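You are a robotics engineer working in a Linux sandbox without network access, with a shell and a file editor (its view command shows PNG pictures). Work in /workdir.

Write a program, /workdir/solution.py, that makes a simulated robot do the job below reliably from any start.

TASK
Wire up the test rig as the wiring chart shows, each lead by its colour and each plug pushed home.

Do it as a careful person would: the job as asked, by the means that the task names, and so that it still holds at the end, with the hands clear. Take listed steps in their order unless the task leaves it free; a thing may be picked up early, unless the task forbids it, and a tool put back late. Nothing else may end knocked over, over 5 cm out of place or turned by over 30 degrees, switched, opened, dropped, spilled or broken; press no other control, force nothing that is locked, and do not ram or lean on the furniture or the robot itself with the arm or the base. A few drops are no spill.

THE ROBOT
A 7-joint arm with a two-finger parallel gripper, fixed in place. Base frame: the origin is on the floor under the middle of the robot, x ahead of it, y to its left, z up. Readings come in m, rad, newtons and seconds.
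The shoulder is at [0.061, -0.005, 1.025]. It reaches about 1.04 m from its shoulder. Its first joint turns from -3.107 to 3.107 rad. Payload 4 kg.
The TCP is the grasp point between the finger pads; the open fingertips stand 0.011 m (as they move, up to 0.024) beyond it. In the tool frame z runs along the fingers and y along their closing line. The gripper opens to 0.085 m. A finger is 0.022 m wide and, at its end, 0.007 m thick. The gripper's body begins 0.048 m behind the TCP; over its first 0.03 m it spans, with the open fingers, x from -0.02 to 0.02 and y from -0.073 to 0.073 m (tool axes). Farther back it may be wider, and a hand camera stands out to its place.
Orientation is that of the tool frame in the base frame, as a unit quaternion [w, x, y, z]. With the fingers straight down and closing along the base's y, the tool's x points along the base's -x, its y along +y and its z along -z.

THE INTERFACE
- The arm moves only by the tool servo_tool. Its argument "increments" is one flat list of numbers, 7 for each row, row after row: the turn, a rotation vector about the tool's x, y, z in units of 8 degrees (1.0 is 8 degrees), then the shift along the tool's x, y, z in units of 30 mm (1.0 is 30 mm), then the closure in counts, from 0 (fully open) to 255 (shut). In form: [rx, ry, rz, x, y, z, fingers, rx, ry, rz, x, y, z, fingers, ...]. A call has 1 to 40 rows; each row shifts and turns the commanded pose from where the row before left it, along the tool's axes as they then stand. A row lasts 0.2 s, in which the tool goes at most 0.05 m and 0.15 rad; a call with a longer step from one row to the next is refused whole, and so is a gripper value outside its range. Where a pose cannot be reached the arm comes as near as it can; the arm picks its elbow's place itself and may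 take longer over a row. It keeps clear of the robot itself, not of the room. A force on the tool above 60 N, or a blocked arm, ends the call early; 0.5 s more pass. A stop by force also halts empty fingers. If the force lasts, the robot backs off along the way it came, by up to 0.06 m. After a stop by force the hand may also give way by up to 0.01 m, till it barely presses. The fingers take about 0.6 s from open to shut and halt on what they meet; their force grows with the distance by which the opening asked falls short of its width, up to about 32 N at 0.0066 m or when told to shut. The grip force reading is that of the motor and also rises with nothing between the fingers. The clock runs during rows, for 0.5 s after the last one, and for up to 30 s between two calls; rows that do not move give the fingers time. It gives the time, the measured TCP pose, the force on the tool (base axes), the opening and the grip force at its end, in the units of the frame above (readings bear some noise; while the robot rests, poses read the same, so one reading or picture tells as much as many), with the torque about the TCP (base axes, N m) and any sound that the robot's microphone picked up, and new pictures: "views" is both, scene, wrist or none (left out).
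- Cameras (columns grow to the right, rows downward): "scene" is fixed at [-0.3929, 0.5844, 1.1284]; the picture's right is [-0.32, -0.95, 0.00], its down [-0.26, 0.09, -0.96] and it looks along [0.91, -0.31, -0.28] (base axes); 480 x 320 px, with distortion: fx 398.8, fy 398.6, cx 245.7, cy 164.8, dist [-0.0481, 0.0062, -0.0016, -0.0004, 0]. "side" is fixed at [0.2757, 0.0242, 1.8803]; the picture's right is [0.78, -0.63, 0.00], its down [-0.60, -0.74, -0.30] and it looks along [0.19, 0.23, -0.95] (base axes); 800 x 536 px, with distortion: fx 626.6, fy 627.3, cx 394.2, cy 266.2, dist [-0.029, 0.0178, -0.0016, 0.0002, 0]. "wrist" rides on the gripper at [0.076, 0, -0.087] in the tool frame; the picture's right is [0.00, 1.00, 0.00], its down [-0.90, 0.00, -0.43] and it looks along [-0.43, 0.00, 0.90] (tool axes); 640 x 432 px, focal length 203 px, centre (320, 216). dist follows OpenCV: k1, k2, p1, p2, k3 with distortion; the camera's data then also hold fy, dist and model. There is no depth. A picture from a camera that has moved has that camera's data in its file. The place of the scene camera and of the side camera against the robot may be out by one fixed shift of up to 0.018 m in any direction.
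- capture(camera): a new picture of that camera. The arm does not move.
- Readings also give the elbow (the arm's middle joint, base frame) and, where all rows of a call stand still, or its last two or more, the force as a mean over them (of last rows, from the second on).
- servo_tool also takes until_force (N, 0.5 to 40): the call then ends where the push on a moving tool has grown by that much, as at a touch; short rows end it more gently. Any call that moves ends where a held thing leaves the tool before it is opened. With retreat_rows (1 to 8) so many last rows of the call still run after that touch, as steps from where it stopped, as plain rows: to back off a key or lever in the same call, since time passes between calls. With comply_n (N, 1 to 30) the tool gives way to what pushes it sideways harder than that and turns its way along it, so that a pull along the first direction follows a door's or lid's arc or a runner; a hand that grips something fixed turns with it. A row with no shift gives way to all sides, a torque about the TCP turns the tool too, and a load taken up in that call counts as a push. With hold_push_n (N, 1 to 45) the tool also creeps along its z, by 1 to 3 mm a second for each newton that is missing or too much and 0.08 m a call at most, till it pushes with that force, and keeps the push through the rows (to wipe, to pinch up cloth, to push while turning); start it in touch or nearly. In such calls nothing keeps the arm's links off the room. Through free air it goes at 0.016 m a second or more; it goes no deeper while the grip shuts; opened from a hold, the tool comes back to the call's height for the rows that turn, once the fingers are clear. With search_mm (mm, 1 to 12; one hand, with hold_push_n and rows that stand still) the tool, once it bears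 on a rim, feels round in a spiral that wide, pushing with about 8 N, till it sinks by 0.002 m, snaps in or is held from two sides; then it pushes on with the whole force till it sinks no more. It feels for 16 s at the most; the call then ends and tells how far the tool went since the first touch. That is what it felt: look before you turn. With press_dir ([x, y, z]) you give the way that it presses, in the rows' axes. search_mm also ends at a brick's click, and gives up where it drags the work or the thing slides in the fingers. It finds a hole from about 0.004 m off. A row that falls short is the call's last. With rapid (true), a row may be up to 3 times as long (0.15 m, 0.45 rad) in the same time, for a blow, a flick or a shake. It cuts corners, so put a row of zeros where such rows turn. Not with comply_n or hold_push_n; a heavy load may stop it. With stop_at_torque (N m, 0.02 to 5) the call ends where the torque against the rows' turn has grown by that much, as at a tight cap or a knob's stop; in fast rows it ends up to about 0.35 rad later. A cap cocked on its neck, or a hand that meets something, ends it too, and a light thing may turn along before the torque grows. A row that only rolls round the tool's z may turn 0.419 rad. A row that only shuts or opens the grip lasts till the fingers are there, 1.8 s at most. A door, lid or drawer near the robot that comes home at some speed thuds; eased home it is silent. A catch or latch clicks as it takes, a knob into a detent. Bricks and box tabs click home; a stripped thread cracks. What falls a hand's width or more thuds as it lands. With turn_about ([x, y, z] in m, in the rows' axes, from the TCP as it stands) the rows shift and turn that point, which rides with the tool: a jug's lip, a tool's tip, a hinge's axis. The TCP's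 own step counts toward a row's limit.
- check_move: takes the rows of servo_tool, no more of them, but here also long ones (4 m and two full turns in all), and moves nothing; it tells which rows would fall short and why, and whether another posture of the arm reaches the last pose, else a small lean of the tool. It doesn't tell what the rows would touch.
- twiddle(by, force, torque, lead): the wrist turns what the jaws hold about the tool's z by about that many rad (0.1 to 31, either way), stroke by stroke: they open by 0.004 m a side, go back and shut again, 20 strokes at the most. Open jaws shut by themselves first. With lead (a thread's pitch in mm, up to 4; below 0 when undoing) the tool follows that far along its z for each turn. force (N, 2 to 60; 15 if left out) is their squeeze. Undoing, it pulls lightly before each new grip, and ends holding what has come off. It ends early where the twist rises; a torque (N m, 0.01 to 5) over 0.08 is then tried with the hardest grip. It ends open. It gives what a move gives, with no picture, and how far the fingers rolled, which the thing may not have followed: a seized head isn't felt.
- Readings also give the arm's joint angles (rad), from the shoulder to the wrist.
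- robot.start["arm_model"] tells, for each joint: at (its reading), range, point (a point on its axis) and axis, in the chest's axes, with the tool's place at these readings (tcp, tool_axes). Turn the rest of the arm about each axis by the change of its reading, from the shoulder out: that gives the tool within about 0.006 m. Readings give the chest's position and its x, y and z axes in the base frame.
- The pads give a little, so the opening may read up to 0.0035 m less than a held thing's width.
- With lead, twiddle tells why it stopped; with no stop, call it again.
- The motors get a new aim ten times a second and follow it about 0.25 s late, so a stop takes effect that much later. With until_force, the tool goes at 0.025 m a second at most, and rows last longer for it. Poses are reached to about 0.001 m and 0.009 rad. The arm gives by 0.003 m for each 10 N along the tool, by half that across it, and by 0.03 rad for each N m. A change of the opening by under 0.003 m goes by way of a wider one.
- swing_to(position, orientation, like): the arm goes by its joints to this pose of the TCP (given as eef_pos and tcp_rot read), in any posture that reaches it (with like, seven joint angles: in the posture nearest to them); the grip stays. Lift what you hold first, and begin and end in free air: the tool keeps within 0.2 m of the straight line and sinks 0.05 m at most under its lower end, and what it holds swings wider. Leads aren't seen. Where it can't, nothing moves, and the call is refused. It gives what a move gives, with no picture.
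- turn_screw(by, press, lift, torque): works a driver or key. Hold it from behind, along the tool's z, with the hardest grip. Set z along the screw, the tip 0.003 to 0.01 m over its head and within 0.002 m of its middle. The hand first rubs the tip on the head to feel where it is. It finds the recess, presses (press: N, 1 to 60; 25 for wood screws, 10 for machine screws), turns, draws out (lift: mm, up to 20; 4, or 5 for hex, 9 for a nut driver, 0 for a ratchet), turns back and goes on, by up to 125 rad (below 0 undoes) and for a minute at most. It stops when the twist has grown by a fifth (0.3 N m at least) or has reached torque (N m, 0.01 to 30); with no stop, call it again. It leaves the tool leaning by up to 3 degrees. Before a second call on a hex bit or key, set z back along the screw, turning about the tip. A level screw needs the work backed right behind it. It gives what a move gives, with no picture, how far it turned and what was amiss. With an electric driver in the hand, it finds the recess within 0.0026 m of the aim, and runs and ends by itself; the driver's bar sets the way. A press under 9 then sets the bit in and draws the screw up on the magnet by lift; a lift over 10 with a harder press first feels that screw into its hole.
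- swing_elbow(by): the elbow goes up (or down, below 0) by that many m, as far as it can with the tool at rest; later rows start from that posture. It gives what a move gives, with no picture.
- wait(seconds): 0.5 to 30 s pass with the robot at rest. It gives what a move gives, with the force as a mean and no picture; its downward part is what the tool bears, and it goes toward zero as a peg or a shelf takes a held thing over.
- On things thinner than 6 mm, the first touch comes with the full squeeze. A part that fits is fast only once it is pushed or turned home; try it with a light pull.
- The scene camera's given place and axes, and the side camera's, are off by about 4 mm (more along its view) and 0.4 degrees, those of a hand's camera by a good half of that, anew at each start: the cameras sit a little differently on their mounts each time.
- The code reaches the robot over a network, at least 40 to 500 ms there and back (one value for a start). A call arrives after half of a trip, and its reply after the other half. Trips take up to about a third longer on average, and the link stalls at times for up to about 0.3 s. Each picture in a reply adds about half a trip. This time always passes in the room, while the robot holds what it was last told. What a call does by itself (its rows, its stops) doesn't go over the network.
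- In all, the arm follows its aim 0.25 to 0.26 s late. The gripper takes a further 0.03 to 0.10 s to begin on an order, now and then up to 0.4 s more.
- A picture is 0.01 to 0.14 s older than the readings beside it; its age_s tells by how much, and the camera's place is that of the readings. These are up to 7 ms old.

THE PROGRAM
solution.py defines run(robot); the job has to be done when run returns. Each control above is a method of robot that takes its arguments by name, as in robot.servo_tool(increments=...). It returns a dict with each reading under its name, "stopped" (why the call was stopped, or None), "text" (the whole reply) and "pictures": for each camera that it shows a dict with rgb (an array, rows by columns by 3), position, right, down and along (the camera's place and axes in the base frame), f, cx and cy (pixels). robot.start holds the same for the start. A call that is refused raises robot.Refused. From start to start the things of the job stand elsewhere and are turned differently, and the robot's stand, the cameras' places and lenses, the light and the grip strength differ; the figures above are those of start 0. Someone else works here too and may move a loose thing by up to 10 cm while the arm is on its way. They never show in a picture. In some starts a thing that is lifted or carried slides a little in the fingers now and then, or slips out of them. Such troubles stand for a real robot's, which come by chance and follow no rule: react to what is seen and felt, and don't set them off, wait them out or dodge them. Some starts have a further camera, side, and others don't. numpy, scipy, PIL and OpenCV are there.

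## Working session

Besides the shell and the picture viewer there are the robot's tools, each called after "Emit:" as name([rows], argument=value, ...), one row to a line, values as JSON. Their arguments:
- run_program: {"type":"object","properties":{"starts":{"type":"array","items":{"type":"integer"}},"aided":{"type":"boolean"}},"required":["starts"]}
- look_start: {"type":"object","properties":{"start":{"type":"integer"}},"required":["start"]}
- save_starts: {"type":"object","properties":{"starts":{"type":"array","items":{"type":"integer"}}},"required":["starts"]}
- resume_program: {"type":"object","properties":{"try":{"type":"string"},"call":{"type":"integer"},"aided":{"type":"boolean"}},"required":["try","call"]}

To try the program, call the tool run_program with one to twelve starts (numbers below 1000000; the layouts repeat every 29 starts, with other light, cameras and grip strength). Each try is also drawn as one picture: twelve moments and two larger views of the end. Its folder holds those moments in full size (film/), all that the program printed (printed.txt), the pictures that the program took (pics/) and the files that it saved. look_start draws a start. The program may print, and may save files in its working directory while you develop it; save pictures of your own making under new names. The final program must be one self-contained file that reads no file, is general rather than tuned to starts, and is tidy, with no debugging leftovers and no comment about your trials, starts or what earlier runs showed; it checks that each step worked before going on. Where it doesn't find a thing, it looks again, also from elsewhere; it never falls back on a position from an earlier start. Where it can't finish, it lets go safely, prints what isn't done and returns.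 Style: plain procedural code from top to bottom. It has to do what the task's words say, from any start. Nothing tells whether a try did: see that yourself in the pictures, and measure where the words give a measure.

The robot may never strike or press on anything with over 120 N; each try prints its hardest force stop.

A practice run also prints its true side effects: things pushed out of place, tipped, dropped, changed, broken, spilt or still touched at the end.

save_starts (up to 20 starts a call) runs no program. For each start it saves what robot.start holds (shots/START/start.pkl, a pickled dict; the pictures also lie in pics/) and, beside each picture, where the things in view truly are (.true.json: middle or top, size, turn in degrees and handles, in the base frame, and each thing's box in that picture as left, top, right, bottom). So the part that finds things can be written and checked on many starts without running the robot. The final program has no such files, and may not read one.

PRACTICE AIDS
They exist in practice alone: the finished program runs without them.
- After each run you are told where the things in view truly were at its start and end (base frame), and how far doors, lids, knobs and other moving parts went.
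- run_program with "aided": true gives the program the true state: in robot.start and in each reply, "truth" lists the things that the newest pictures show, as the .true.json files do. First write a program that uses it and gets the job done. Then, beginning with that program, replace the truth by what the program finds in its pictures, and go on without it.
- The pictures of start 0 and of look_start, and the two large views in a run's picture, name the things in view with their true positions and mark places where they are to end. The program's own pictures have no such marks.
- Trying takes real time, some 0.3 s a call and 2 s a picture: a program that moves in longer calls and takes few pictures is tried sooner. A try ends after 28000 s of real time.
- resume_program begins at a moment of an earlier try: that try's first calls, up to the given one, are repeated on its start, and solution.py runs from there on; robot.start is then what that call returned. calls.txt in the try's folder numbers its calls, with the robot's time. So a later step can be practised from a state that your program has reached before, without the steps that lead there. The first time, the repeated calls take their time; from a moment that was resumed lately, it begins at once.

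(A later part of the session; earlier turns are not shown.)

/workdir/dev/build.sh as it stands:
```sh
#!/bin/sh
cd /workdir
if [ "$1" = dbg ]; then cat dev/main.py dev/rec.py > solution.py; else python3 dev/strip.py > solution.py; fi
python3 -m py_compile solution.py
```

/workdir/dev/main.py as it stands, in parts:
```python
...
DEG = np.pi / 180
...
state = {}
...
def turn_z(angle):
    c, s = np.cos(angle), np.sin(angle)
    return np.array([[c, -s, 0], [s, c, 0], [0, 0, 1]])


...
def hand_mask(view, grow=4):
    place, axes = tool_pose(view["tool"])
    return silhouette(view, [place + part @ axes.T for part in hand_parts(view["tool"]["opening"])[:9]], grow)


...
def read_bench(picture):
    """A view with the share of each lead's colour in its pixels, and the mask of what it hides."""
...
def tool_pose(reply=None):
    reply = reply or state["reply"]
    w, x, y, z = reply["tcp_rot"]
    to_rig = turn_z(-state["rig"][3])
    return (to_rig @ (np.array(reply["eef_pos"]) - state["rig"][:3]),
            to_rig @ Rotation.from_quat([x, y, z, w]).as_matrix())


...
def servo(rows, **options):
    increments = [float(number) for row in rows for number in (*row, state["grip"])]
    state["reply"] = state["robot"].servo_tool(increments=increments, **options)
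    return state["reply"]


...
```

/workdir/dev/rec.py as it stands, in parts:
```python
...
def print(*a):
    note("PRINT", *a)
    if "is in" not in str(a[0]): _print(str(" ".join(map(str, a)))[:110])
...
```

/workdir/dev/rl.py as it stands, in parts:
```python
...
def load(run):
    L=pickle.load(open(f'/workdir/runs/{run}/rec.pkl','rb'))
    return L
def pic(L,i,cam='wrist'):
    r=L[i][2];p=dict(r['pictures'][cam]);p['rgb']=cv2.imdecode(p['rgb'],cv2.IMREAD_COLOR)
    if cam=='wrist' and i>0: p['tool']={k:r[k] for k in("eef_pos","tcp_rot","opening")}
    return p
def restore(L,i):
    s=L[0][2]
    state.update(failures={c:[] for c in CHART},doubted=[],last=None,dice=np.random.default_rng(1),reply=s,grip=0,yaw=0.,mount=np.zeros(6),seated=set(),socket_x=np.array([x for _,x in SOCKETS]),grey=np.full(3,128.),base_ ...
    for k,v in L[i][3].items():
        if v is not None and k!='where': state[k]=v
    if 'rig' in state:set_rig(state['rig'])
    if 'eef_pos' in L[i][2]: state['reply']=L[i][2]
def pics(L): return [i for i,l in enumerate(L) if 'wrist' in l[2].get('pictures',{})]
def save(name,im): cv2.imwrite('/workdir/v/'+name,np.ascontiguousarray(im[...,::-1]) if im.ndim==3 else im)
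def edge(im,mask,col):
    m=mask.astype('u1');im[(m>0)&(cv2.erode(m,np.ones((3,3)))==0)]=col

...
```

```bash
cd /workdir; dev/build.sh dbg
```

```text
(no output)
```

Emit:
run_program(starts=[3,26,1], aided=true)

```text
start 3: the program ran to its end; ended at 1130 s after 488 calls; force stops 0; side effects: none; picture: runs/008_start3/film.png
truly, at the start (base frame, m): red lead middle [0.386, 0.069, 0.743]; red plug middle [0.408, 0.226, 0.747], turned -8.0 degrees; red plug middle [0.363, -0.088, 0.747], turned 172.0 degrees; orange lead middle [0.489, 0.158, 0.743]; orange plug middle [0.529, 0.311, 0.747], turned -15.0 degrees; orange plug middle [0.449, 0.004, 0.747], turned 165.0 degrees; black lead middle [0.338, 0.206, 0.743]; black plug middle [0.343, 0.365, 0.746], turned -2.0 degrees; black plug middle [0.332, 0.048, 0.746], turned 178.0 degrees; yellow lead middle [0.387, -0.328, 0.743]; yellow plug middle [0.366, -0.169, 0.747], turned 8.0 degrees; yellow plug middle [0.408, -0.487, 0.747], turned -172.0 degrees; blue lead middle [0.284, -0.264, 0.743]; blue plug middle [0.28, -0.104, 0.747], turned 2.0 degrees; blue plug middle [0.289, -0.425, 0.747], turned -178.0 degrees; purple lead middle [0.478, -0.279, 0.743]
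truly, at the end (base frame, m): red lead middle [0.421, 0.204, 0.758]; red plug middle [0.54, 0.235, 0.782], turned -91.0 degrees; red plug middle [0.431, 0.088, 0.747], turned -136.0 degrees; orange lead middle [0.399, 0.105, 0.743]; orange plug middle [0.469, 0.23, 0.747], turned -50.0 degrees; orange plug middle [0.429, -0.04, 0.747], turned -143.0 degrees; black lead middle [0.338, 0.206, 0.743]; black plug middle [0.343, 0.365, 0.746], turned -2.0 degrees; black plug middle [0.332, 0.048, 0.746], turned 178.0 degrees; yellow lead middle [0.456, -0.203, 0.772]; yellow plug middle [0.541, -0.136, 0.782], turned -90.0 degrees; yellow plug middle [0.541, -0.252, 0.783], turned -90.0 degrees; blue lead middle [0.284, -0.264, 0.743]; blue plug middle [0.28, -0.104, 0.747], turned 2.0 degrees; blue plug middle [0.289, -0.425, 0.747], turned -178.0 degrees; purple lead middle [0.453, -0.414, 0.772]
purple lead: the plug is no longer there
seated [0, 6, 8, 10, 11]
real 1603 s, cpu 92 s

start 26: the program ran to its end; ended at 1434 s after 474 calls; force stops 0; side effects: none; picture: runs/008_start26/film.png
truly, at the start (base frame, m): red lead middle [0.332, -0.01, 0.743]; red plug middle [0.384, 0.14, 0.747], turned -19.0 degrees; red plug middle [0.28, -0.16, 0.747], turned 161.0 degrees; orange lead middle [0.469, 0.026, 0.743]; orange plug middle [0.451, 0.184, 0.747], turned 7.0 degrees; orange plug middle [0.487, -0.131, 0.747], turned -173.0 degrees; black lead middle [0.3, 0.04, 0.743]; black plug middle [0.275, 0.197, 0.746], turned 9.0 degrees; black plug middle [0.326, -0.116, 0.747], turned -170.0 degrees; yellow lead middle [0.372, -0.464, 0.743]; yellow plug middle [0.354, -0.304, 0.747], turned 6.0 degrees; yellow plug middle [0.39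, -0.623, 0.747], turned -174.0 degrees; blue lead middle [0.432, -0.325, 0.744]; blue plug middle [0.381, -0.174, 0.747], turned 19.0 degrees; blue plug middle [0.5, -0.466, 0.747], turned -147.0 degrees; purple lead middle [0.445, -0.458, 0.743]
truly, at the end (base frame, m): red lead middle [0.347, -0.017, 0.746]; red plug middle [0.401, 0.118, 0.747], turned -33.0 degrees; red plug middle [0.386, -0.16, 0.747], turned -148.0 degrees; orange lead middle [0.39, -0.047, 0.743]; orange plug middle [0.406, 0.094, 0.747], turned -28.0 degrees; orange plug middle [0.468, -0.176, 0.747], turned -130.0 degrees; black lead middle [0.384, -0.014, 0.747]; black plug middle [0.365, 0.123, 0.747], turned 21.0 degrees; black plug middle [0.344, -0.116, 0.746], turned -177.0 degrees; yellow lead middle [0.456, -0.303, 0.773]; yellow plug middle [0.541, -0.236, 0.782], turned -90.0 degrees; yellow plug middle [0.541, -0.352, 0.783], turned -90.0 degrees; blue lead middle [0.459, -0.36, 0.772]; blue plug middle [0.541, -0.278, 0.782], turned -90.0 degrees; blue plug middle [0.541, -0.425, 0.782], turned -90.0 degrees; purple lead middle [0.454, -0.513, 0.771]
red lead: the plug is no longer there
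seated [6, 7, 8, 9, 10, 11]
real 2071 s, cpu 101 s

start 1: the program ran to its end; ended at 1203 s after 462 calls; force stops 0; side effects: none; picture: runs/008_start1/film.png
truly, at the start (base frame, m): red lead middle [0.478, 0.197, 0.743]; red plug middle [0.477, 0.356, 0.747], turned 0.0 degrees; red plug middle [0.478, 0.038, 0.747], turned -180.0 degrees; orange lead middle [0.514, 0.011, 0.743]; orange plug middle [0.507, 0.169, 0.747], turned 2.0 degrees; orange plug middle [0.521, -0.148, 0.747], turned -178.0 degrees; black lead middle [0.271, 0.109, 0.743]; black plug middle [0.267, 0.267, 0.746], turned 2.0 degrees; black plug middle [0.275, -0.049, 0.746], turned -178.0 degrees; yellow lead middle [0.493, -0.217, 0.743]; yellow plug middle [0.467, -0.058, 0.747], turned 9.0 degrees; yellow plug middle [0.519, -0.375, 0.747], turned -171.0 degrees; blue lead middle [0.308, -0.349, 0.743]; blue plug middle [0.34, -0.192, 0.747], turned -11.0 degrees; blue plug middle [0.276, -0.506, 0.747], turned 169.0 degrees; purple lead middle [0.467, -0.338, 0.743]
truly, at the end (base frame, m): red lead middle [0.414, 0.164, 0.746]; red plug middle [0.461, 0.301, 0.747], turned -38.0 degrees; red plug middle [0.458, 0.019, 0.747], turned -146.0 degrees; orange lead middle [0.438, 0.005, 0.743]; orange plug middle [0.443, 0.137, 0.747], turned -42.0 degrees; orange plug middle [0.523, -0.124, 0.747], turned -140.0 degrees; black lead middle [0.271, 0.109, 0.743]; black plug middle [0.267, 0.267, 0.746], turned 2.0 degrees; black plug middle [0.275, -0.049, 0.746], turned -178.0 degrees; yellow lead middle [0.378, -0.19, 0.743]; yellow plug middle [0.444, -0.06, 0.747], turned -55.0 degrees; yellow plug middle [0.431, -0.317, 0.747], turned -134.0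 degrees; blue lead middle [0.42, -0.287, 0.757]; blue plug middle [0.414, -0.157, 0.747], turned -32.0 degrees; blue plug middle [0.541, -0.325, 0.782], turned -89.0 degrees; purple lead middle [0.425, -0.362, 0.749]
seated [9]
real 1723 s, cpu 102 s
```

```bash
cd /workdir; cut -c1-260 runs/008_start3/notes.txt | head -70
```

```text
#12 t=38 rig [ 0.555 -0.102  0.74  -1.571] [-0.101 -0.495  0.285]
#18 t=57 measure orange [-0.105 -0.106  0.007] 0.0 free [-0.128 -0.251 -1.205 -4.276  0.434  0.068] 0.0 raised False
#18 t=57 plan orange 4 [-0.105 -0.106  0.007] yaw -104.6069 tow 0.0 {'flip': 0, 'tilt': 24, 'roll': 0, 'swivel': 0} {'back': 0.0, 'gap': 0.007, 'lift': 0.0055, 'direct': True, 'cost': 2.6202}
#24 t=66 grip orange opening 0.0138 off [-1.107 -0.27   0.426] force [ 0.22 -0.09  0.03]
#25 t=67 held orange [-0.868  0.436  0.011  0.034  0.174  0.25 ] 0.0156
#25 t=67 held orange [0.527 0.092 4.412 0.784 1.702 0.077] 0.0152
#28 t=78 held orange [ -0.37   -1.124 -13.553   0.267   0.709   0.068] 0.0
#39 t=108 measure orange [-0.305 -0.086  0.007] 0.0009 free [ 0.071 -0.175  0.733 -4.227  4.873  0.006] 0.0026 raised False
#39 t=108 plan orange 2 [-0.305 -0.086  0.007] yaw 3.1973 tow 0.0 {'flip': 0, 'tilt': 24, 'roll': 0, 'swivel': 0} {'back': 0.004, 'gap': 0.007, 'lift': 0.0015, 'direct': True, 'cost': 1.2047}
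#43 t=116 grip orange opening 0.0139 off [-0.543 -0.48  -0.383] force [-0.12 -0.04  0.17]
#44 t=116 held orange [ 0.066 -0.602 -0.127  0.018  0.184  0.047] 0.0025
#44 t=116 held orange [-0.495 -0.022 -4.544 -0.034  0.21   0.051] 0.0
#47 t=127 held orange [-0.718 -0.067 -4.418 -0.014 -0.382 -0.234] 0.009
#58 t=156 measure orange [-0.07  -0.117  0.007] 0.0009 free [-0.062 -0.203 -0.873 -3.613  2.061 -0.02 ] 0.0009 raised False
#58 t=156 plan orange 4 [-0.07  -0.117  0.007] yaw -48.4816 tow 0.0 {'flip': 0, 'tilt': 24, 'roll': 0, 'swivel': 0} {'back': 0.0, 'gap': 0.007, 'lift': 0.0015, 'direct': True, 'cost': 3.0093}
#62 t=163 grip orange opening 0.014 off [ 0.647  1.104 -0.774] force [ 0.03 -0.09  0.18]
#63 t=164 held orange [ 0.046  0.133 -0.099  0.026  0.285  0.215] 0.0043
#63 t=164 held orange [-0.549  0.015 -3.922  0.295  1.624  0.031] 0.0043
#66 t=174 held orange [-0.885 -0.742 -8.478  0.462  0.656  0.038] 0.0
#76 t=200 PRINT purple lead: the plug is no longer there
#83 t=222 measure purple [ 0.022 -0.109  0.007] 0.0 free [-0.065 -0.185 -0.343 -4.009  4.38  -0.005] 0.0009 raised False
#83 t=222 plan purple 10 [ 0.022 -0.109  0.007] yaw 101.3344 tow 0.0 {'flip': 0, 'tilt': 24, 'roll': 0, 'swivel': 0} {'back': 0.004, 'gap': 0.007, 'lift': 0.0015, 'direct': True, 'cost': 1.9095}
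#88 t=230 grip purple opening 0.0162 off [-0.023 -0.325  0.558] force [ 0.06 -0.05  0.25]
#89 t=231 held purple [-0.449 -0.855 -0.078  0.023  0.077  0.35 ] 0.0
#89 t=231 held purple [-0.116 -0.003 -1.215  0.115  3.764  0.024] 0.0
#92 t=247 held purple [ 1.314  0.502 -2.156  0.188 -2.204 -0.124] 0.0008
#97 t=256 push time: 256.4 heard snap out 1.7065 [ 0.621 -7.54   1.15 ]
#103 t=262 pull True [0.1 0.4 0.1] 1.8062
#106 t=265 relaxed [-0.87  0.48  0.46] 1.8059
#109 t=269 PRINT purple plug is in SHOULDER OUT
#114 t=284 measure purple [ 0.371 -0.035  0.007] 0.0 free [-0.017 -0.05   0.607 -0.841  2.099 -0.033] 0.0009 raised False
#114 t=284 plan purple 11 [ 0.371 -0.035  0.007] yaw -1.2489 tow 0.0 {'flip': 0, 'tilt': 24, 'roll': 0, 'swivel': 0} {'back': 0.004, 'gap': 0.007, 'lift': 0.0015, 'direct': True, 'cost': 5.2431}
#119 t=293 grip purple opening 0.0162 off [-0.639 -1.39   0.751] force [ 0.32 -0.05 -0.05]
#120 t=293 held purple [ 0.289 -0.645 -0.16   0.068 -0.052  0.46 ] 0.0024
#120 t=293 held purple [-0.334  0.017 -3.452  0.409  2.906  0.152] 0.0008
#123 t=302 held purple [-0.511  0.297 -0.975  0.08  -1.388 -0.329] 0.0008
#128 t=311 push time: 310.8 heard snap out 0.0806 [-0.879 -7.51   2.28 ]
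#136 t=319 pull True [-0.7 -0.   1.3] 0.1369
#137 t=320 relaxed [-0.86  0.93  0.44] 0.1806
#140 t=324 PRINT purple plug is in ELBOW IN
#145 t=339 measure yellow [ 0.07  -0.189  0.007] 0.0 free [ 0.042 -0.161  0.405 -4.663  3.511  0.083] 0.0 raised False
#145 t=339 plan yellow 6 [ 0.07  -0.189  0.007] yaw 97.3489 tow 0.0 {'flip': 0, 'tilt': 24, 'roll': 0, 'swivel': 0} {'back': 0.0, 'gap': 0.007, 'lift': 0.0015, 'direct': True, 'cost': 0.0}
#149 t=347 grip yellow opening 0.016 off [-0.446 -0.231 -0.043] force [-0.05  0.06 -0.22]
#150 t=347 held yellow [-0.512 -0.817 -0.123  0.05   0.119  0.107] 0.0265
#150 t=347 held yellow [-0.882 -0.023 -5.619  0.405  6.197  0.148] 0.0126
#153 t=359 held yellow [ 1.725  0.38  -1.972  0.011 -2.485  0.097] 0.0024
#158 t=368 push time: 367.8 heard snap out 1.6785 [ 0.771 -8.03   1.71 ]
#160 t=370 pull True [ 1.5  0.6 -1.4] 1.7369
#161 t=372 relaxed [ 0.2   0.02 -0.07] 1.7369
#164 t=376 PRINT yellow plug is in CONTROLLER NET
#169 t=391 measure yellow [ 0.274 -0.163  0.007] 0.0 free [-0.134 -0.24  -0.5   -4.239  2.579 -0.032] 0.0 raised False
#169 t=391 plan yellow 8 [ 0.274 -0.163  0.007] yaw -98.0283 tow 0.0 {'flip': 0, 'tilt': 24, 'roll': 0, 'swivel': 0} {'back': 0.0, 'gap': 0.007, 'lift': 0.0015, 'direct': True, 'cost': 0.0}
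#176 t=401 grip yellow opening 0.0159 off [ 0.433 -0.871 -0.442] force [0.05 0.11 0.19]
#177 t=402 held yellow [-0.466  0.171 -0.146  0.002  0.473 -0.058] 0.0101
#177 t=402 held yellow [-0.804 -0.006 -4.988  0.062  4.858  0.02 ] 0.0029
#180 t=415 held yellow [ 0.183 -0.772 -6.971  0.232 -0.698 -0.205] 0.0
#191 t=445 measure yellow [ 0.231 -0.154  0.007] 0.0 free [-0.132 -0.256 -0.723 -5.953  2.256  0.04 ] 0.0008 raised False
#191 t=445 plan yellow 8 [ 0.231 -0.154  0.007] yaw -68.8165 tow 0.0 {'flip': 0, 'tilt': 24, 'roll': 0, 'swivel': 0} {'back': 0.0, 'gap': 0.007, 'lift': 0.0015, 'direct': True, 'cost': 3.0}
#195 t=453 grip yellow opening 0.016 off [-1.332 -0.985 -0.242] force [-0.1   0.06  0.05]
#196 t=454 held yellow [-0.374  0.062 -0.134  0.035  0.184  0.503] 0.0067
#196 t=454 held yellow [-0.645  0.034 -4.288  0.435  4.175  0.111] 0.0037
#199 t=465 held yellow [ 0.162 -0.559 -5.162  0.106 -0.682 -0.953] 0.0
#210 t=496 measure yellow [ 0.231 -0.153  0.007] 0.0 free [ 0.09  -0.2    1.06  -5.396  3.705  0.095] 0.0 raised False
#210 t=496 plan yellow 8 [ 0.231 -0.153  0.007] yaw -68.1331 tow 0.0 {'flip': 0, 'tilt': 24, 'roll': 0, 'swivel': 0} {'back': 0.0, 'gap': 0.007, 'lift': 0.0015, 'direct': True, 'cost': 6.0}
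#215 t=504 grip yellow opening 0.0157 off [ 0.002 -0.481 -1.251] force [-0.01 -0.35  0.85]
#216 t=505 held yellow [-0.18   0.399 -0.18  -0.01   0.332  0.263] 0.0015
#216 t=505 held yellow [-0.919 -0.004 -5.741  0.053  3.81   0.135] 0.0
#219 t=517 held yellow [ 0.339 -0.697 -1.217  0.114 -0.13  -0.517] 0.0031
#224 t=526 push time: 526.0 heard snap out 0.5648 [-0.599 -7.84   2.29 ]
#226 t=529 pull True [ 0.2  0.1 -0.1] 0.5648
```

```bash
cd /workdir/dev; cat > k4.py <<'E'
from rl import *
run=sys.argv[1]
L=load(run);I=[i for i in pics(L) if 'plug_in' in L[i][3].get('where',[])]
tiles=[]
for i in I[:24]:
    restore(L,i);p=pic(L,i);r=L[i][2]
    place,axes=tool_pose(r)
    T=[t for t in r.get('truth',[]) if 'plug' in t['name']]
    txt=''
    if T:
        q=[(axes.T@(turn_z(-state['rig'][3])@(np.array(t['centre'])-state['rig'][:3])-place),t) for t in T]
        d,t=min(q,key=lambda a:np.linalg.norm(a[0]))
        if np.linalg.norm(d)<.04: txt='%.1f %.1f %.1f t%d'%(*(d*1000),t['tilt'])
    c=cv2.resize(p['rgb'][185:305,280:360],None,fx=2.5,fy=2.5,interpolation=cv2.INTER_CUBIC)
    cv2.putText(c,f'{i} {txt}',(2,12),0,.42,(255,255,255));tiles.append(c)
while len(tiles)%8:tiles.append(tiles[0]*0)
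save('a.png',np.vstack([np.hstack(tiles[k:k+8]) for k in range(0,len(tiles),8)]))
E
python3 k4.py 008_start3; python3 - <<'E'
import sys;sys.path.insert(0,'/workdir/dev')
from rl import *
L=load('008_start3')
for i in (97,103,128): print(L[i][1].keys(),L[i][2]['text'][:900],'\n')
E
```

```text
dict_keys(['increments', 'hold_push_n', 'search_mm', 'press_dir']) time: 256.4
eef_pos: [0.5267, -0.367, 0.8044]
tcp_rot: [-0.006, 0.981, -0.002, 0.193]
wrist_force: [-0.7, -1.6, -0.9]
mean force: [-7.54, -0.62, 1.15]
moment: [-0.01, 0.04, -0.08]
opening: 0.0162
finger_force: 33.1
joint angles: [-0.431, 0.86, 0.649, 1.634, -1.155, 0.859, 1.672]
elbow: [0.3501, -0.1384, 1.298]
joints allow a turn about the tool's z of: [4.712, -3.142]
the tool went since the first touch: [0.0066, -0.0005, 0.0011]
chest position: [-0.0001, 0.0, 1.0248]
chest axes: [[1.0, 0.0, 0.0], [0.0, 1.0, 0.0], [0.0, 0.0, 1.0]]
heard: snap
stopped in row 5: it sank and bears again, or is held from two sides; the commanded pose is now the measured one 

dict_keys(['increments', 'until_force']) time: 262.5
eef_pos: [0.5266, -0.367, 0.8044]
tcp_rot: [-0.007, 0.981, -0.002, 0.193]
wrist_force: [0.4, -0.1, 0.1]
moment: [0.0, -0.06, 0.04]
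opening: 0.0162
finger_force: 32.6
joint angles: [-0.433, 0.86, 0.648, 1.632, -1.155, 0.86, 1.672]
elbow: [0.3492, -0.1428, 1.2953]
joints allow a turn about the tool's z of: [4.712, -3.142]
chest position: [-0.0001, 0.0, 1.0248]
chest axes: [[1.0, 0.0, 0.0], [0.0, 1.0, 0.0], [0.0, 0.0, 1.0]]
stopped in row 5: the force on the tool changed by as much as was asked; the commanded pose now lies on the row's line, as far along as the tool got 

dict_keys(['increments', 'hold_push_n', 'search_mm', 'press_dir']) time: 310.8
eef_pos: [0.5264, -0.4436, 0.8049]
tcp_rot: [-0.008, 0.983, -0.002, 0.185]
wrist_force: [-0.7, 1.5, -0.3]
mean force: [-7.51, 0.88, 2.28]
moment: [0.0, -0.1, -0.03]
opening: 0.0162
finger_force: 32.7
joint angles: [-0.609, 0.937, 0.56, 1.377, -0.995, 0.939, 1.548]
elbow: [0.3392, -0.201, 1.2675]
joints allow a turn about the tool's z of: [4.712, -2.793]
the tool went since the first touch: [0.0069, -0.0003, 0.0016]
chest position: [-0.0001, 0.0, 1.0248]
chest axes: [[1.0, 0.0, 0.0], [0.0, 1.0, 0.0], [0.0, 0.0, 1.0]]
heard: snap
stopped in row 5: it sank and bears again, or is held from two sides; the commanded pose is now the measured one 
```

View /workdir/v/a.png

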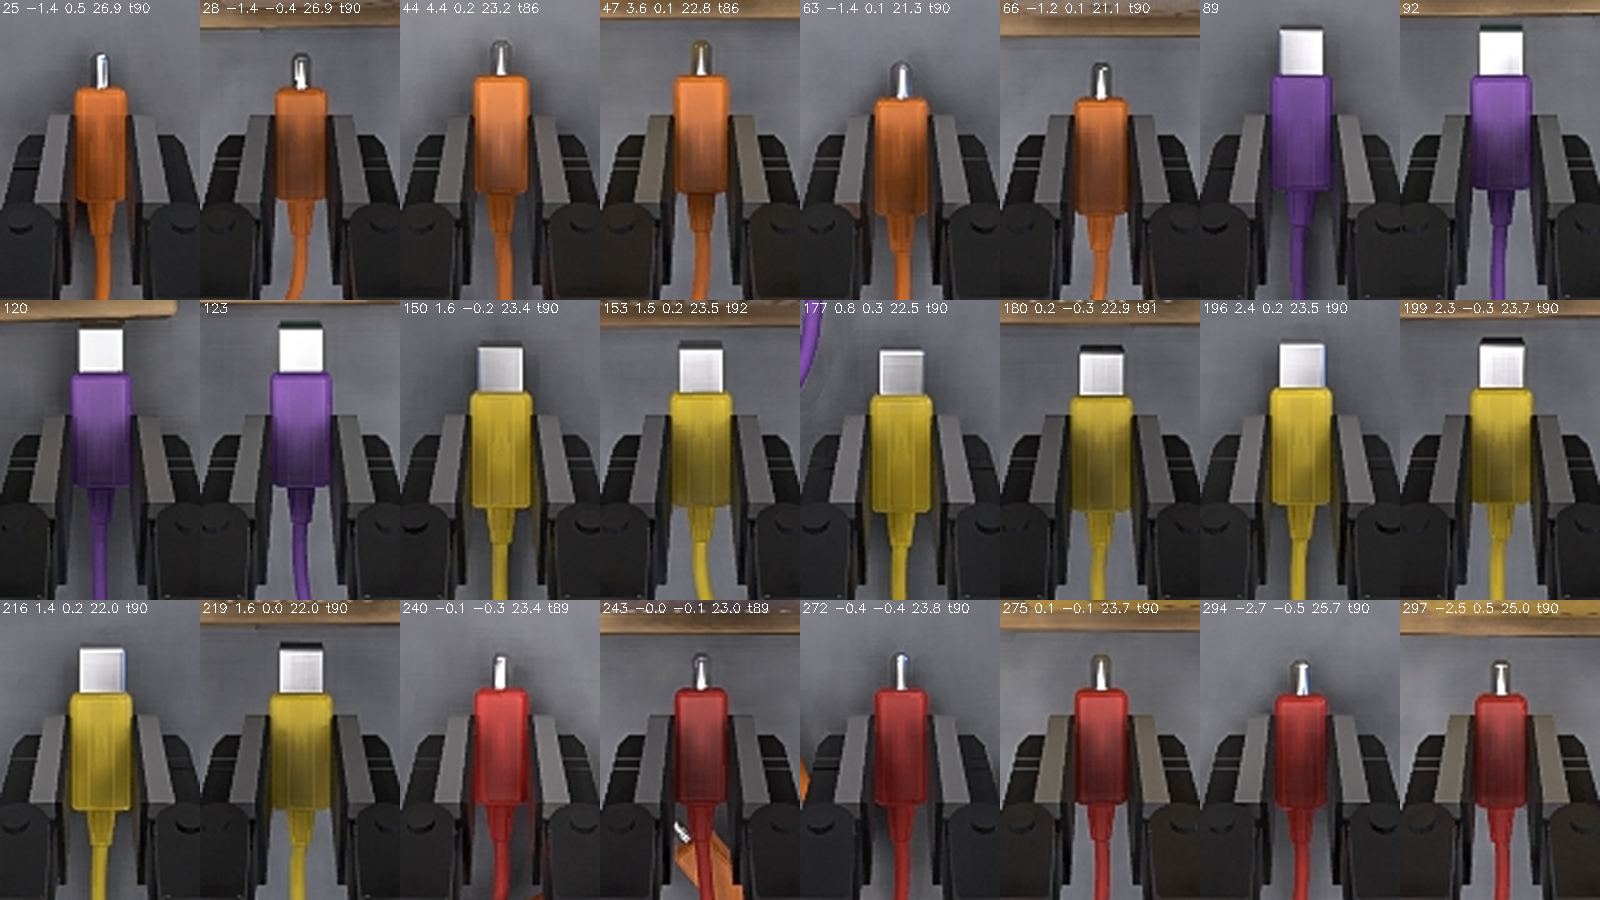

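```bash
cd /workdir; grep -h -E "black|push|PRINT" runs/008_start26/notes.txt runs/008_start1/notes.txt | cut -c1-230| head -60; grep -h " plan " runs/008_start1/notes.txt | cut -c1-230 | grep -v "'direct': True"; grep -h " grip " runs/008_*/notes.txt | awk '{print $4,$6}' | sort | uniq -c | awk '{printf "%s %s x%s; ",$2,$3,$1}'
```

```text
#90 t=268 push time: 267.9 heard snap out 1.0375 [-1.162 -7.49   2.3  ]
#98 t=280 PRINT purple plug is in ELBOW IN
#115 t=330 push time: 330.5 heard snap out -0.1605 [-1.082 -7.02   1.14 ]
#121 t=341 PRINT purple plug is in SHOULDER OUT
#139 t=391 push time: 391.3 heard snap out -0.1692 [-0.462 -7.47   1.94 ]
#145 t=402 PRINT blue plug is in CONTROLLER BUS
#181 t=506 push time: 506.3 heard snap out 0.8832 [-0.902 -6.81   2.46 ]
#187 t=516 PRINT blue plug is in SHOULDER IN
#192 t=535 measure black [-0.397 -0.277  0.006] 0.0507 free [ -0.355   0.5    -2.755 -12.506  -0.733  -0.45 ] 0.0432 raised False
#192 t=535 plan black 3 [-0.397 -0.277  0.006] yaw 100.3388 tow 0.0 {'flip': 0, 'tilt': 13, 'roll': 0, 'swivel': 0} {'back': 0.0, 'gap': 0.007, 'lift': 0.0015, 'direct': True, 'cost': 0.7857}
#197 t=545 grip black opening 0.0177 off [0.598 0.371 0.938] force [ 0.13 -0.08  0.01]
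#198 t=546 held black [-1.334 -0.099  0.281  0.01   0.032  0.161] 0.0232
#198 t=546 held black [12.875  0.207 36.859  3.138 -9.969  0.314] 0.0125
#201 t=568 held black [  9.34   -1.005   4.727   1.423 -23.708  -0.73 ] 0.2817
#212 t=614 measure black [-0.399 -0.227  0.006] 0.1385 free [ -3.015   0.851 -12.771 -14.137   1.807   1.126] 0.0698 raised False
#212 t=614 plan black 3 [-0.399 -0.227  0.006] yaw 67.1893 tow 0.0 {'flip': 0, 'tilt': 13, 'roll': 0, 'swivel': 0} {'back': 0.0, 'gap': 0.007, 'lift': 0.0015, 'direct': True, 'cost': 3.7857}
#216 t=624 grip black opening 0.0179 off [-0.769  0.175 -1.162] force [-0.01  0.09  0.3 ]
#217 t=625 held black [-1.135 -0.18   1.556  0.017 -0.102  0.123] 0.037
#217 t=625 held black [ 14.148   0.002  36.111   0.12  -13.153   1.241] 0.015
#220 t=646 held black [  2.401  -1.625  -7.882  -0.94  -15.451  -4.201] 0.2216
#231 t=690 measure black [-0.097 -0.242  0.006] 0.0797 free [  1.556   0.178   0.713  -7.066 -14.366  -2.044] 0.0859 raised False
#231 t=690 plan black 5 [-0.097 -0.242  0.006] yaw -70.9424 tow 0.0 {'flip': 0, 'tilt': 30, 'roll': 0, 'swivel': -20} {'back': 0.0, 'gap': 0.007, 'lift': 0.0055, 'direct': True, 'cost': 7.1857}
#237 t=702 grip black opening 0.0184 off [ 0.423 -0.047  0.681] force [ 0.12 -0.21  0.42]
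#238 t=703 held black [-0.479 -1.218  0.092  0.029  0.026 -0.14 ] 0.004
#238 t=703 held black [ 2.853 -2.26  66.653  0.162 -3.464  3.911] 0.0498
#241 t=722 held black [  5.681  -0.739  18.498  11.261 -39.56    5.741] 0.3792
#263 t=797 push time: 797.0 heard snap out -0.5077 [ 0.308 -7.38   1.67 ]
#269 t=807 PRINT yellow plug is in CONTROLLER NET
#306 t=918 push time: 918.0 heard snap out 0.9349 [-0.362 -7.74   1.23 ]
#314 t=930 PRINT yellow plug is in LASER NET
#337 t=1018 PRINT red lead: the plug is no longer there
#474 t=1433 PRINT seated [6, 7, 8, 9, 10, 11]
#287 t=771 push time: 770.7 heard snap out 1.2056 [-0.41 -7.55  1.87]
#293 t=779 PRINT blue plug is in SHOULDER IN
#462 t=1203 PRINT seated [9]
#356 t=944 plan blue 7 [ 0.057 -0.142  0.007] yaw 58.4521 tow 0.0 {'flip': 180, 'tilt': 18, 'roll': 0, 'swivel': 0} {'back': 0.0, 'gap': 0.007, 'lift': 0.0015, 'direct': False, 'cost': 8.2096}
#371 t=981 plan blue 7 [ 0.058 -0.142  0.007] yaw 58.1922 tow 0.0 {'flip': 180, 'tilt': 13, 'roll': 0, 'swivel': 0} {'back': 0.0, 'gap': 0.007, 'lift': 0.0015, 'direct': False, 'cost': 7.6791}
#387 t=1019 plan blue 7 [ 0.057 -0.142  0.007] yaw 58.098 tow 0.0 {'flip': 180, 'tilt': 18, 'roll': 0, 'swivel': 0} {'back': 0.0, 'gap': 0.007, 'lift': 0.0015, 'direct': False, 'cost': 8.9093}
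#402 t=1057 plan blue 7 [ 0.059 -0.142  0.007] yaw 57.5674 tow 0.0 {'flip': 180, 'tilt': 13, 'roll': 0, 'swivel': 0} {'back': 0.0, 'gap': 0.007, 'lift': 0.0015, 'direct': False, 'cost': 7.7248}
#417 t=1095 plan blue 7 [ 0.058 -0.143  0.007] yaw 57.8642 tow 0.0 {'flip': 180, 'tilt': 13, 'roll': 0, 'swivel': 0} {'back': 0.0, 'gap': 0.007, 'lift': 0.0015, 'direct': False, 'cost': 7.8499}
#432 t=1133 plan blue 7 [ 0.058 -0.143  0.007] yaw 58.0434 tow 0.0 {'flip': 180, 'tilt': 24, 'roll': 0, 'swivel': 0} {'back': 0.0, 'gap': 0.007, 'lift': 0.0015, 'direct': False, 'cost': 9.0389}
#448 t=1172 plan blue 7 [ 0.057 -0.143  0.007] yaw 58.4886 tow 0.0 {'flip': 180, 'tilt': 18, 'roll': 0, 'swivel': 0} {'back': 0.0, 'gap': 0.007, 'lift': 0.0015, 'direct': False, 'cost': 8.732}
black 0.0177 x1; black 0.0179 x1; black 0.0184 x1; blue 0.0156 x1; blue 0.0158 x2; blue 0.0159 x1; blue 0.016 x5; blue 0.0161 x4; blue 0.0162 x1; orange 0.0138 x2; orange 0.0139 x1; orange 0.014 x2; orange 0.0141 x4; purple 0.0159 x2; purple 0.0161 x1; purple 0.0162 x3; purple 0.0163 x1; purple 0.0164 x1; red 0.0137 x1; red 0.0138 x5; red 0.0139 x9; red 0.014 x7; red 0.0141 x3; red 0.0143 x1; yellow 0.0157 x1; yellow 0.0159 x3; yellow 0.016 x4; yellow 0.0161 x1; yellow 0.0162 x1; 
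```

```bash
cd /workdir/dev; python3 - <<'E'
from rl import *
for run in ('008_start3','008_start26','008_start1'):
    L=load(run)
    Q=np.array([l[2]['joint angles'] for l in L[2:] if 'joint angles' in l[2]])
    print(run,Q.min(0),Q.max(0))
    import collections
    T=collections.Counter()
    for a,b in zip(L[:-1],L[1:]):
        if 'time' in a[2] and 'time' in b[2]:
            w=b[3]['where'];T['/'.join(x for x in w if x not in('servo','move','work_on'))]+=b[2]['time']-a[2]['time']
    print({k:round(v) for k,v in T.most_common(14)})
    print(collections.Counter(l[2].get('stopped','')[:70] for l in L if l[2].get('stopped')and 'changed by' not in l[2]['stopped']), collections.Counter(l[2].get('heard') for l in L))
E
```

```text
008_start3 [-1.688 -0.117 -1.574  1.365 -2.058 -1.299 -2.819] [1.63  1.014 1.452 2.414 1.873 1.288 2.95 ]
{'survey_bench/look_from': 213, 'look_closely/look_from': 191, 'take_hold': 132, 'plug_in/carry': 82, 'lay_down': 75, 'lay_down/carry': 73, 'lay_down/lift_clear/carry': 54, 'plug_in/lift_clear/carry': 49, 'plug_in': 47, 'take_hold/set_grip': 37, 'plug_in/push_home': 35, 'survey_rig/look_from': 30, 'plug_in/push_home/relax': 26, 'lay_down/set_grip': 25}
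Counter({'stopped in row 5: it sank and bears again, or is held from two sides; ': 5}) Counter({None: 484, 'snap': 5})
008_start26 [-1.655  0.028 -1.513  0.925 -2.375 -0.82  -3.056] [1.553 1.26  1.442 2.494 2.594 1.388 2.889]
{'survey_bench/look_from': 241, 'look_closely/look_from': 214, 'take_hold': 162, 'plug_in/carry': 154, 'lay_down/carry': 128, 'lay_down': 92, 'plug_in': 79, 'plug_in/lift_clear/carry': 72, 'lay_down/lift_clear/carry': 58, 'take_hold/set_grip': 46, 'plug_in/push_home': 41, 'survey_rig/look_from': 35, 'lay_down/set_grip': 30, 'plug_in/push_home/relax': 21}
Counter({'stopped in row 5: it sank and bears again, or is held from two sides; ': 6}) Counter({None: 469, 'snap': 6})
008_start1 [-1.679 -0.093 -1.941  1.276 -2.032 -1.34  -2.81 ] [1.019 1.695 0.658 2.492 1.752 1.627 1.944]
{'survey_bench/look_from': 218, 'look_closely/look_from': 196, 'take_hold': 150, 'lay_down/carry': 115, 'plug_in/carry': 104, 'lay_down': 103, 'lay_down/lift_clear/carry': 69, 'plug_in/lift_clear/carry': 66, 'plug_in': 43, 'take_hold/set_grip': 41, 'lay_down/set_grip': 33, 'survey_rig/look_from': 31, 'take_hold/settle': 14, 'survey_rig/swing_home': 9}
Counter({'stopped in row 5: it sank and bears again, or is held from two sides; ': 1}) Counter({None: 462, 'snap': 1})
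```

```bash
cd /workdir/dev; python3 - <<'E'
from rl import *
for run in ('008_start3','008_start1'):
    L=load(run)
    I=[i for i in pics(L) if 'survey_bench' in L[i][3].get('where',[])]
    for i in I[1::3][:14]: print(i,np.array(L[i][2]['joint angles']).round(2),L[i][2]['elbow'])
for run in ('008_start3','008_start1','008_start26'):
    L=load(run)
    E=[(l[2]['elbow'][2],i) for i,l in enumerate(L) if 'elbow' in l[2]]
    z,i=min(E);print(run,'lowest elbow',L[i][2]['elbow'],L[i][3]['where'],L[i][2]['joint angles'],L[i][2]['eef_pos'])
    E=[(abs(l[2]['joint angles'][6]),i) for i,l in enumerate(L) if 'elbow' in l[2] and i>1]
    z,i=max(E);print(run,'q7',L[i][2]['elbow'],L[i][3]['where'],L[i][2]['joint angles'],L[i][3]['yaw']/DEG)
E
cat > k5.py <<'E'
from rl import *
L=load('008_start26')
tiles=[]
for i in (192,198,201,212,217,220,231,238,241):
    restore(L,i);p=pic(L,i);v=read_bench(p)
    c=cv2.resize(p['rgb'][165:305,280:360],None,fx=2.2,fy=2.2,interpolation=cv2.INTER_CUBIC)
    s=cv2.resize((v['share']['black']*255).astype('u1')[165:305,280:360],None,fx=2.2,fy=2.2,interpolation=cv2.INTER_NEAREST)
    s=np.repeat(s[...,None],3,2).copy()
    edge(s,cv2.resize(hand_mask(v,0).astype('u1')[165:305,280:360],None,fx=2.2,fy=2.2,interpolation=cv2.INTER_NEAREST),(255,0,0))
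    tiles.append(np.vstack([c,s]))
save('a.png',np.hstack(tiles))
E
python3 k5.py
```

```text
15 [-0.6   0.09 -0.26  2.11 -0.04  0.81  0.37] [0.0852, -0.0246, 1.442]
36 [ 0.05  0.08  0.44  2.12 -0.11  0.82  0.46] [0.0947, -0.002, 1.4436]
55 [ 0.39  0.09  0.82  2.14 -0.17  0.82  0.53] [0.1039, 0.0112, 1.4425]
74 [ 0.84  0.16  1.37  2.15 -0.3   0.86  0.7 ] [0.1144, 0.0496, 1.437]
80 [ 0.82  0.25  1.34  2.15 -0.42  0.85  0.77] [0.1394, 0.0724, 1.4306]
111 [ 0.64  0.11  1.1   2.15 -0.21  0.83  0.6 ] [0.1043, 0.0239, 1.4432]
142 [ 0.4   0.09  0.83  2.14 -0.17  0.82  0.53] [0.1039, 0.0097, 1.4425]
166 [ 0.26  0.08  0.68  2.13 -0.14  0.83  0.51] [0.0956, 0.0043, 1.4429]
188 [-0.54  0.08 -0.18  2.11 -0.04  0.82  0.38] [0.0859, -0.0227, 1.4448]
207 [-1.35  0.2  -1.12  2.1   0.2   0.83  0.13] [0.068, -0.0785, 1.4386]
232 [-1.48  0.41 -1.43  2.08  0.5   0.91 -0.21] [0.0637, -0.1638, 1.4147]
263 [-1.52  0.52 -1.57  2.1   0.64  1.   -0.36] [0.0573, -0.2059, 1.3911]
283 [-0.77  0.1  -0.44  2.1  -0.    0.82  0.33] [0.0847, -0.0296, 1.4427]
305 [ 0.25  0.06  0.66  2.14 -0.14  0.82  0.5 ] [0.0915, 0.0016, 1.4445]
15 [-0.53  0.09 -0.19  2.11 -0.04  0.82  0.37] [0.0923, -0.0261, 1.4455]
38 [-1.5   0.39 -1.45  2.1   0.48  0.9  -0.19] [0.0572, -0.1551, 1.4155]
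57 [-1.42  0.27 -1.26  2.1   0.31  0.84 -0.01] [0.0658, -0.1068, 1.4327]
76 [-1.12  0.15 -0.83  2.1   0.09  0.81  0.25] [0.0783, -0.0561, 1.4404]
97 [-1.12  0.15 -0.84  2.1   0.1   0.81  0.22] [0.0771, -0.0519, 1.4451]
116 [-1.31  0.2  -1.08  2.1   0.2   0.82  0.13] [0.0699, -0.0797, 1.4389]
135 [-1.48  0.34 -1.36  2.1   0.41  0.87 -0.1 ] [0.0621, -0.1334, 1.4255]
154 [-1.49  0.35 -1.4   2.1   0.43  0.88 -0.14] [0.0622, -0.1399, 1.4232]
175 [-1.02  0.12 -0.71  2.1   0.04  0.82  0.29] [0.0776, -0.0422, 1.4439]
194 [-0.44  0.08 -0.08  2.12 -0.06  0.81  0.39] [0.0858, -0.0192, 1.4441]
213 [-0.61  0.09 -0.27  2.12 -0.03  0.81  0.37] [0.0857, -0.0236, 1.4424]
232 [-1.31  0.2  -1.08  2.1   0.2   0.82  0.12] [0.0707, -0.0775, 1.4368]
253 [-1.43  0.27 -1.27  2.09  0.32  0.85 -0.01] [0.066, -0.1091, 1.4303]
273 [-1.49  0.39 -1.44  2.1   0.5   0.89 -0.21] [0.0659, -0.1556, 1.4157]
008_start3 lowest elbow [0.3792, -0.1462, 1.2519] ['work_on', 'plug_in', 'servo'] [-0.414, 1.012, -1.04, 2.189, 1.417, 0.435, -0.166] [0.4069, 0.2165, 0.7684]
008_start3 q7 [0.2436, -0.135, 1.3783] ['work_on', 'look_closely', 'look_from', 'move', 'servo'] [-0.602, 0.567, 0.358, 1.92, -0.41, 1.115, 2.95] 0.0
008_start1 lowest elbow [0.0703, -0.4215, 0.9777] ['work_on', 'take_hold', 'move', 'servo'] [-1.513, 1.695, -1.742, 2.025, 1.403, 1.414, 0.522] [0.4064, -0.1657, 0.767]
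008_start1 q7 [0.3165, -0.1679, 1.3156] ['work_on', 'take_hold', 'move', 'servo'] [-0.569, 0.817, -0.592, 1.957, 0.967, 0.906, -2.81] -121.54785173050705
008_start26 lowest elbow [0.082, -0.3974, 1.1587] ['work_on', 'take_hold', 'move', 'servo'] [-1.494, 1.26, -1.206, 1.649, 0.819, 1.218, 1.681] [0.3757, -0.2586, 0.7679]
008_start26 q7 [0.3048, -0.057, 1.3611] ['work_on', 'plug_in', 'servo'] [-0.209, 0.642, -0.127, 2.443, 1.267, 0.508, -3.056] -109.38412672410759
```

View /workdir/v/a.png

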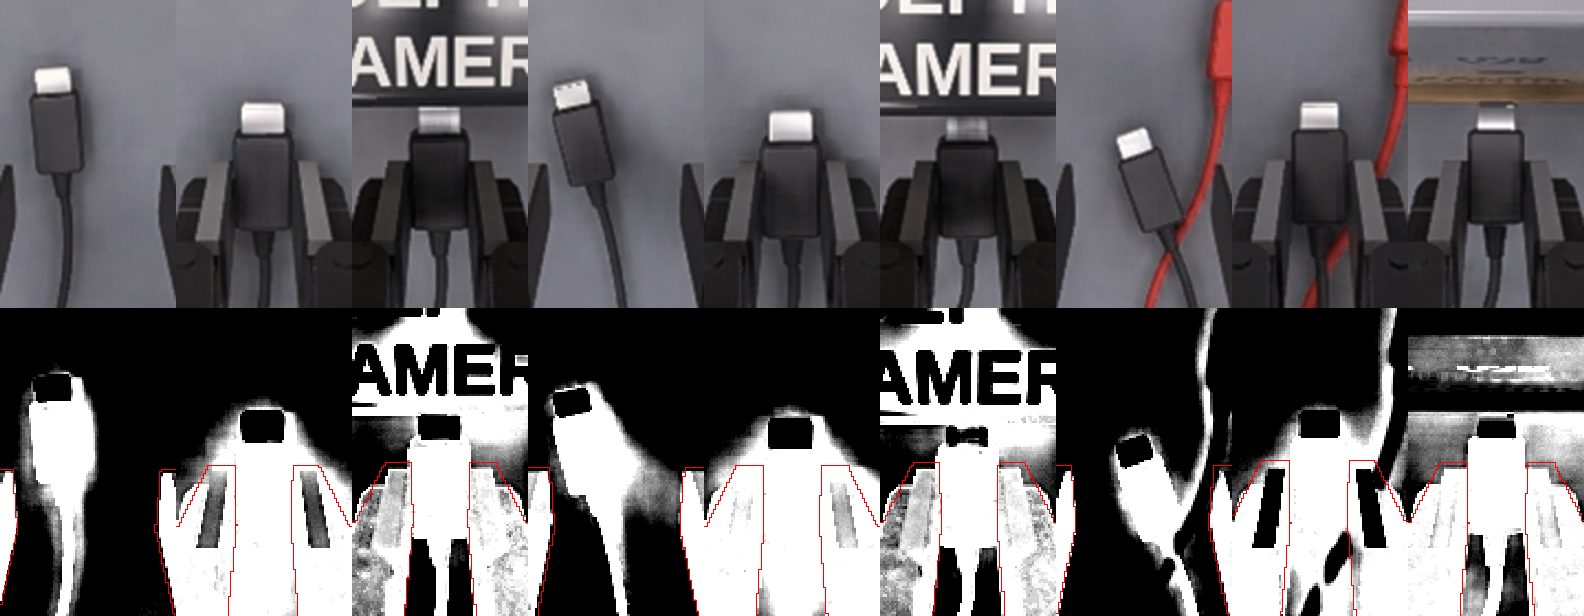

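```bash
cd /workdir/dev; python3 - <<'E'
from rl import *
for run in ('008_start3','008_start26'):
    L=load(run);D=[]
    for i in pics(L)[1:]:
        r=L[i][2];p=r['pictures']['wrist'];w,x,y,z=r['tcp_rot'];R=Rotation.from_quat([x,y,z,w]).as_matrix()
        A=R.T@np.stack([p['right'],p['down'],p['along']],1)
        D.append([*(R.T@(np.array(p['position'])-r['eef_pos'])*1000),*Rotation.from_matrix(A).as_rotvec()/DEG])
    D=np.array(D);print(D.mean(0),D.std(0));print(D[20:26])
    print({k:v for k,v in p.items() if k!='rgb'})
    # still pairs
    for a,b in zip(L[:-1],L[1:]):
        if b[0]=='servo_tool' and not np.any(np.reshape(b[1]['increments'],(-1,7))[:,:6]) and 'hold_push_n' not in b[1] and 'relax' in b[3]['where'] and 'relax' in a[3]['where']:
            print(np.subtract(b[2]['eef_pos'],a[2]['eef_pos'])*1000,np.subtract(b[2]['tcp_rot'],a[2]['tcp_rot']))
E
```

```text
[ 75.919   0.174 -86.713 -19.981 -19.965  88.44 ] [0.431 0.321 0.206 0.061 0.052 0.042]
[[ 76.15    0.623 -86.718 -19.959 -20.034  88.456]
 [ 76.097   0.262 -86.614 -19.987 -19.988  88.485]
 [ 75.818   0.195 -86.519 -20.002 -19.977  88.422]
 [ 75.891   0.508 -86.503 -19.99  -19.973  88.493]
 [ 75.771   0.5   -86.775 -19.985 -19.91   88.499]
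 [ 76.276   0.271 -86.828 -19.911 -19.976  88.429]]
{'position': array([ 0.434, -0.368,  1.048]), 'right': array([ 0.001, -1.   ,  0.002]), 'down': array([-0.953, -0.   ,  0.302]), 'along': array([-0.302, -0.002, -0.953]), 'f': 202.7, 'cx': 320.0, 'cy': 216.0, 'age_s': 0.116}
[-0.1  0.   0. ] [0. 0. 0. 0.]
[0. 0. 0.] [0. 0. 0. 0.]
[0.  0.1 0.1] [0. 0. 0. 0.]
[0. 0. 0.] [0. 0. 0. 0.]
[0.  0.1 0. ] [0.    0.    0.    0.001]
[0. 0. 0.] [0. 0. 0. 0.]
[0. 0. 0.] [0. 0. 0. 0.]
[0. 0. 0.] [ 0.     0.    -0.001  0.   ]
[0. 0. 0.] [0. 0. 0. 0.]
[ 75.53   -0.397 -86.821 -19.983 -19.951  88.334] [0.38  0.357 0.224 0.065 0.062 0.044]
[[ 75.775  -0.528 -86.828 -19.912 -19.967  88.265]
 [ 75.595  -0.315 -87.085 -19.979 -19.877  88.297]
 [ 75.508  -0.467 -86.766 -19.967 -19.861  88.436]
 [ 76.094  -0.448 -86.579 -20.011 -19.95   88.34 ]
 [ 75.463  -0.389 -86.762 -19.943 -19.963  88.337]
 [ 75.455  -0.518 -86.763 -19.886 -19.994  88.34 ]]
{'position': array([ 0.433, -0.467,  1.051]), 'right': array([-0.003, -1.   ,  0.003]), 'down': array([-0.954,  0.003,  0.301]), 'along': array([-0.301, -0.002, -0.954]), 'f': 202.7, 'cx': 320.0, 'cy': 216.0, 'age_s': 0.122}
[0. 0. 0.] [0. 0. 0. 0.]
[0. 0. 0.] [ 0.     0.    -0.001  0.   ]
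```

```bash
cd /workdir/dev; python3 - <<'E'
from rl import *
L=load('008_start3')
for i in pics(L)[20:23]:
    r=L[i][2];p=r['pictures']['wrist'];print(p['position'].tolist(),p['right'].tolist(),p['along'].tolist(),r['eef_pos'],r['tcp_rot'])
for run in ('008_start3','008_start26','008_start1'):
  L=load(run);D=[]
  for i in pics(L)[1:]:
        r=L[i][2];p=r['pictures']['wrist'];w,x,y,z=r['tcp_rot'];R=Rotation.from_quat([x,y,z,w]).as_matrix()
        A=np.stack([p['right'],p['down'],p['along']],1)
        D.append([*(np.array(p['position'])-r['eef_pos']-R@(0.076,0,-0.087))*1000,*R.ravel()])
  D=np.array(D)
  # regress: base-frame constant + tool-frame constant
  A=np.concatenate([np.c_[np.eye(3),d[3:].reshape(3,3)] for d in D]);b=D[:,:3].ravel()
  x=np.linalg.lstsq(A,b,rcond=None)[0];print(x,(A@x-b).reshape(-1,3).std(0))
E
```

```text
[0.4388, -0.1009, 1.0503] [-0.0021, -1.0, 0.0028] [-0.2999, -0.002, -0.954] [0.3756, -0.1009, 0.9539] [0.002, 0.998, -0.001, 0.07]
[0.4339, -0.3762, 1.0488] [0.0004, -1.0, 0.0014] [-0.3002, -0.0015, -0.9539] [0.3706, -0.3759, 0.9523] [0.001, 0.998, 0.001, 0.07]
[0.4935, 0.2656, 0.9674] [0.0903, -0.9959, -0.0012] [-0.0251, -0.0011, -0.9997] [0.4594, 0.2628, 0.8573] [-0.01, 0.977, 0.045, 0.208]
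[ 0.52  -0.283 -0.367 -0.274  0.009 -0.135] [0.165 0.182 0.169]
[-0.127  0.614 -0.228 -0.329 -0.013 -0.007] [0.171 0.165 0.146]
[ 0.632 -0.054 -0.396 -0.241  0.014 -0.154] [0.178 0.173 0.15 ]
```

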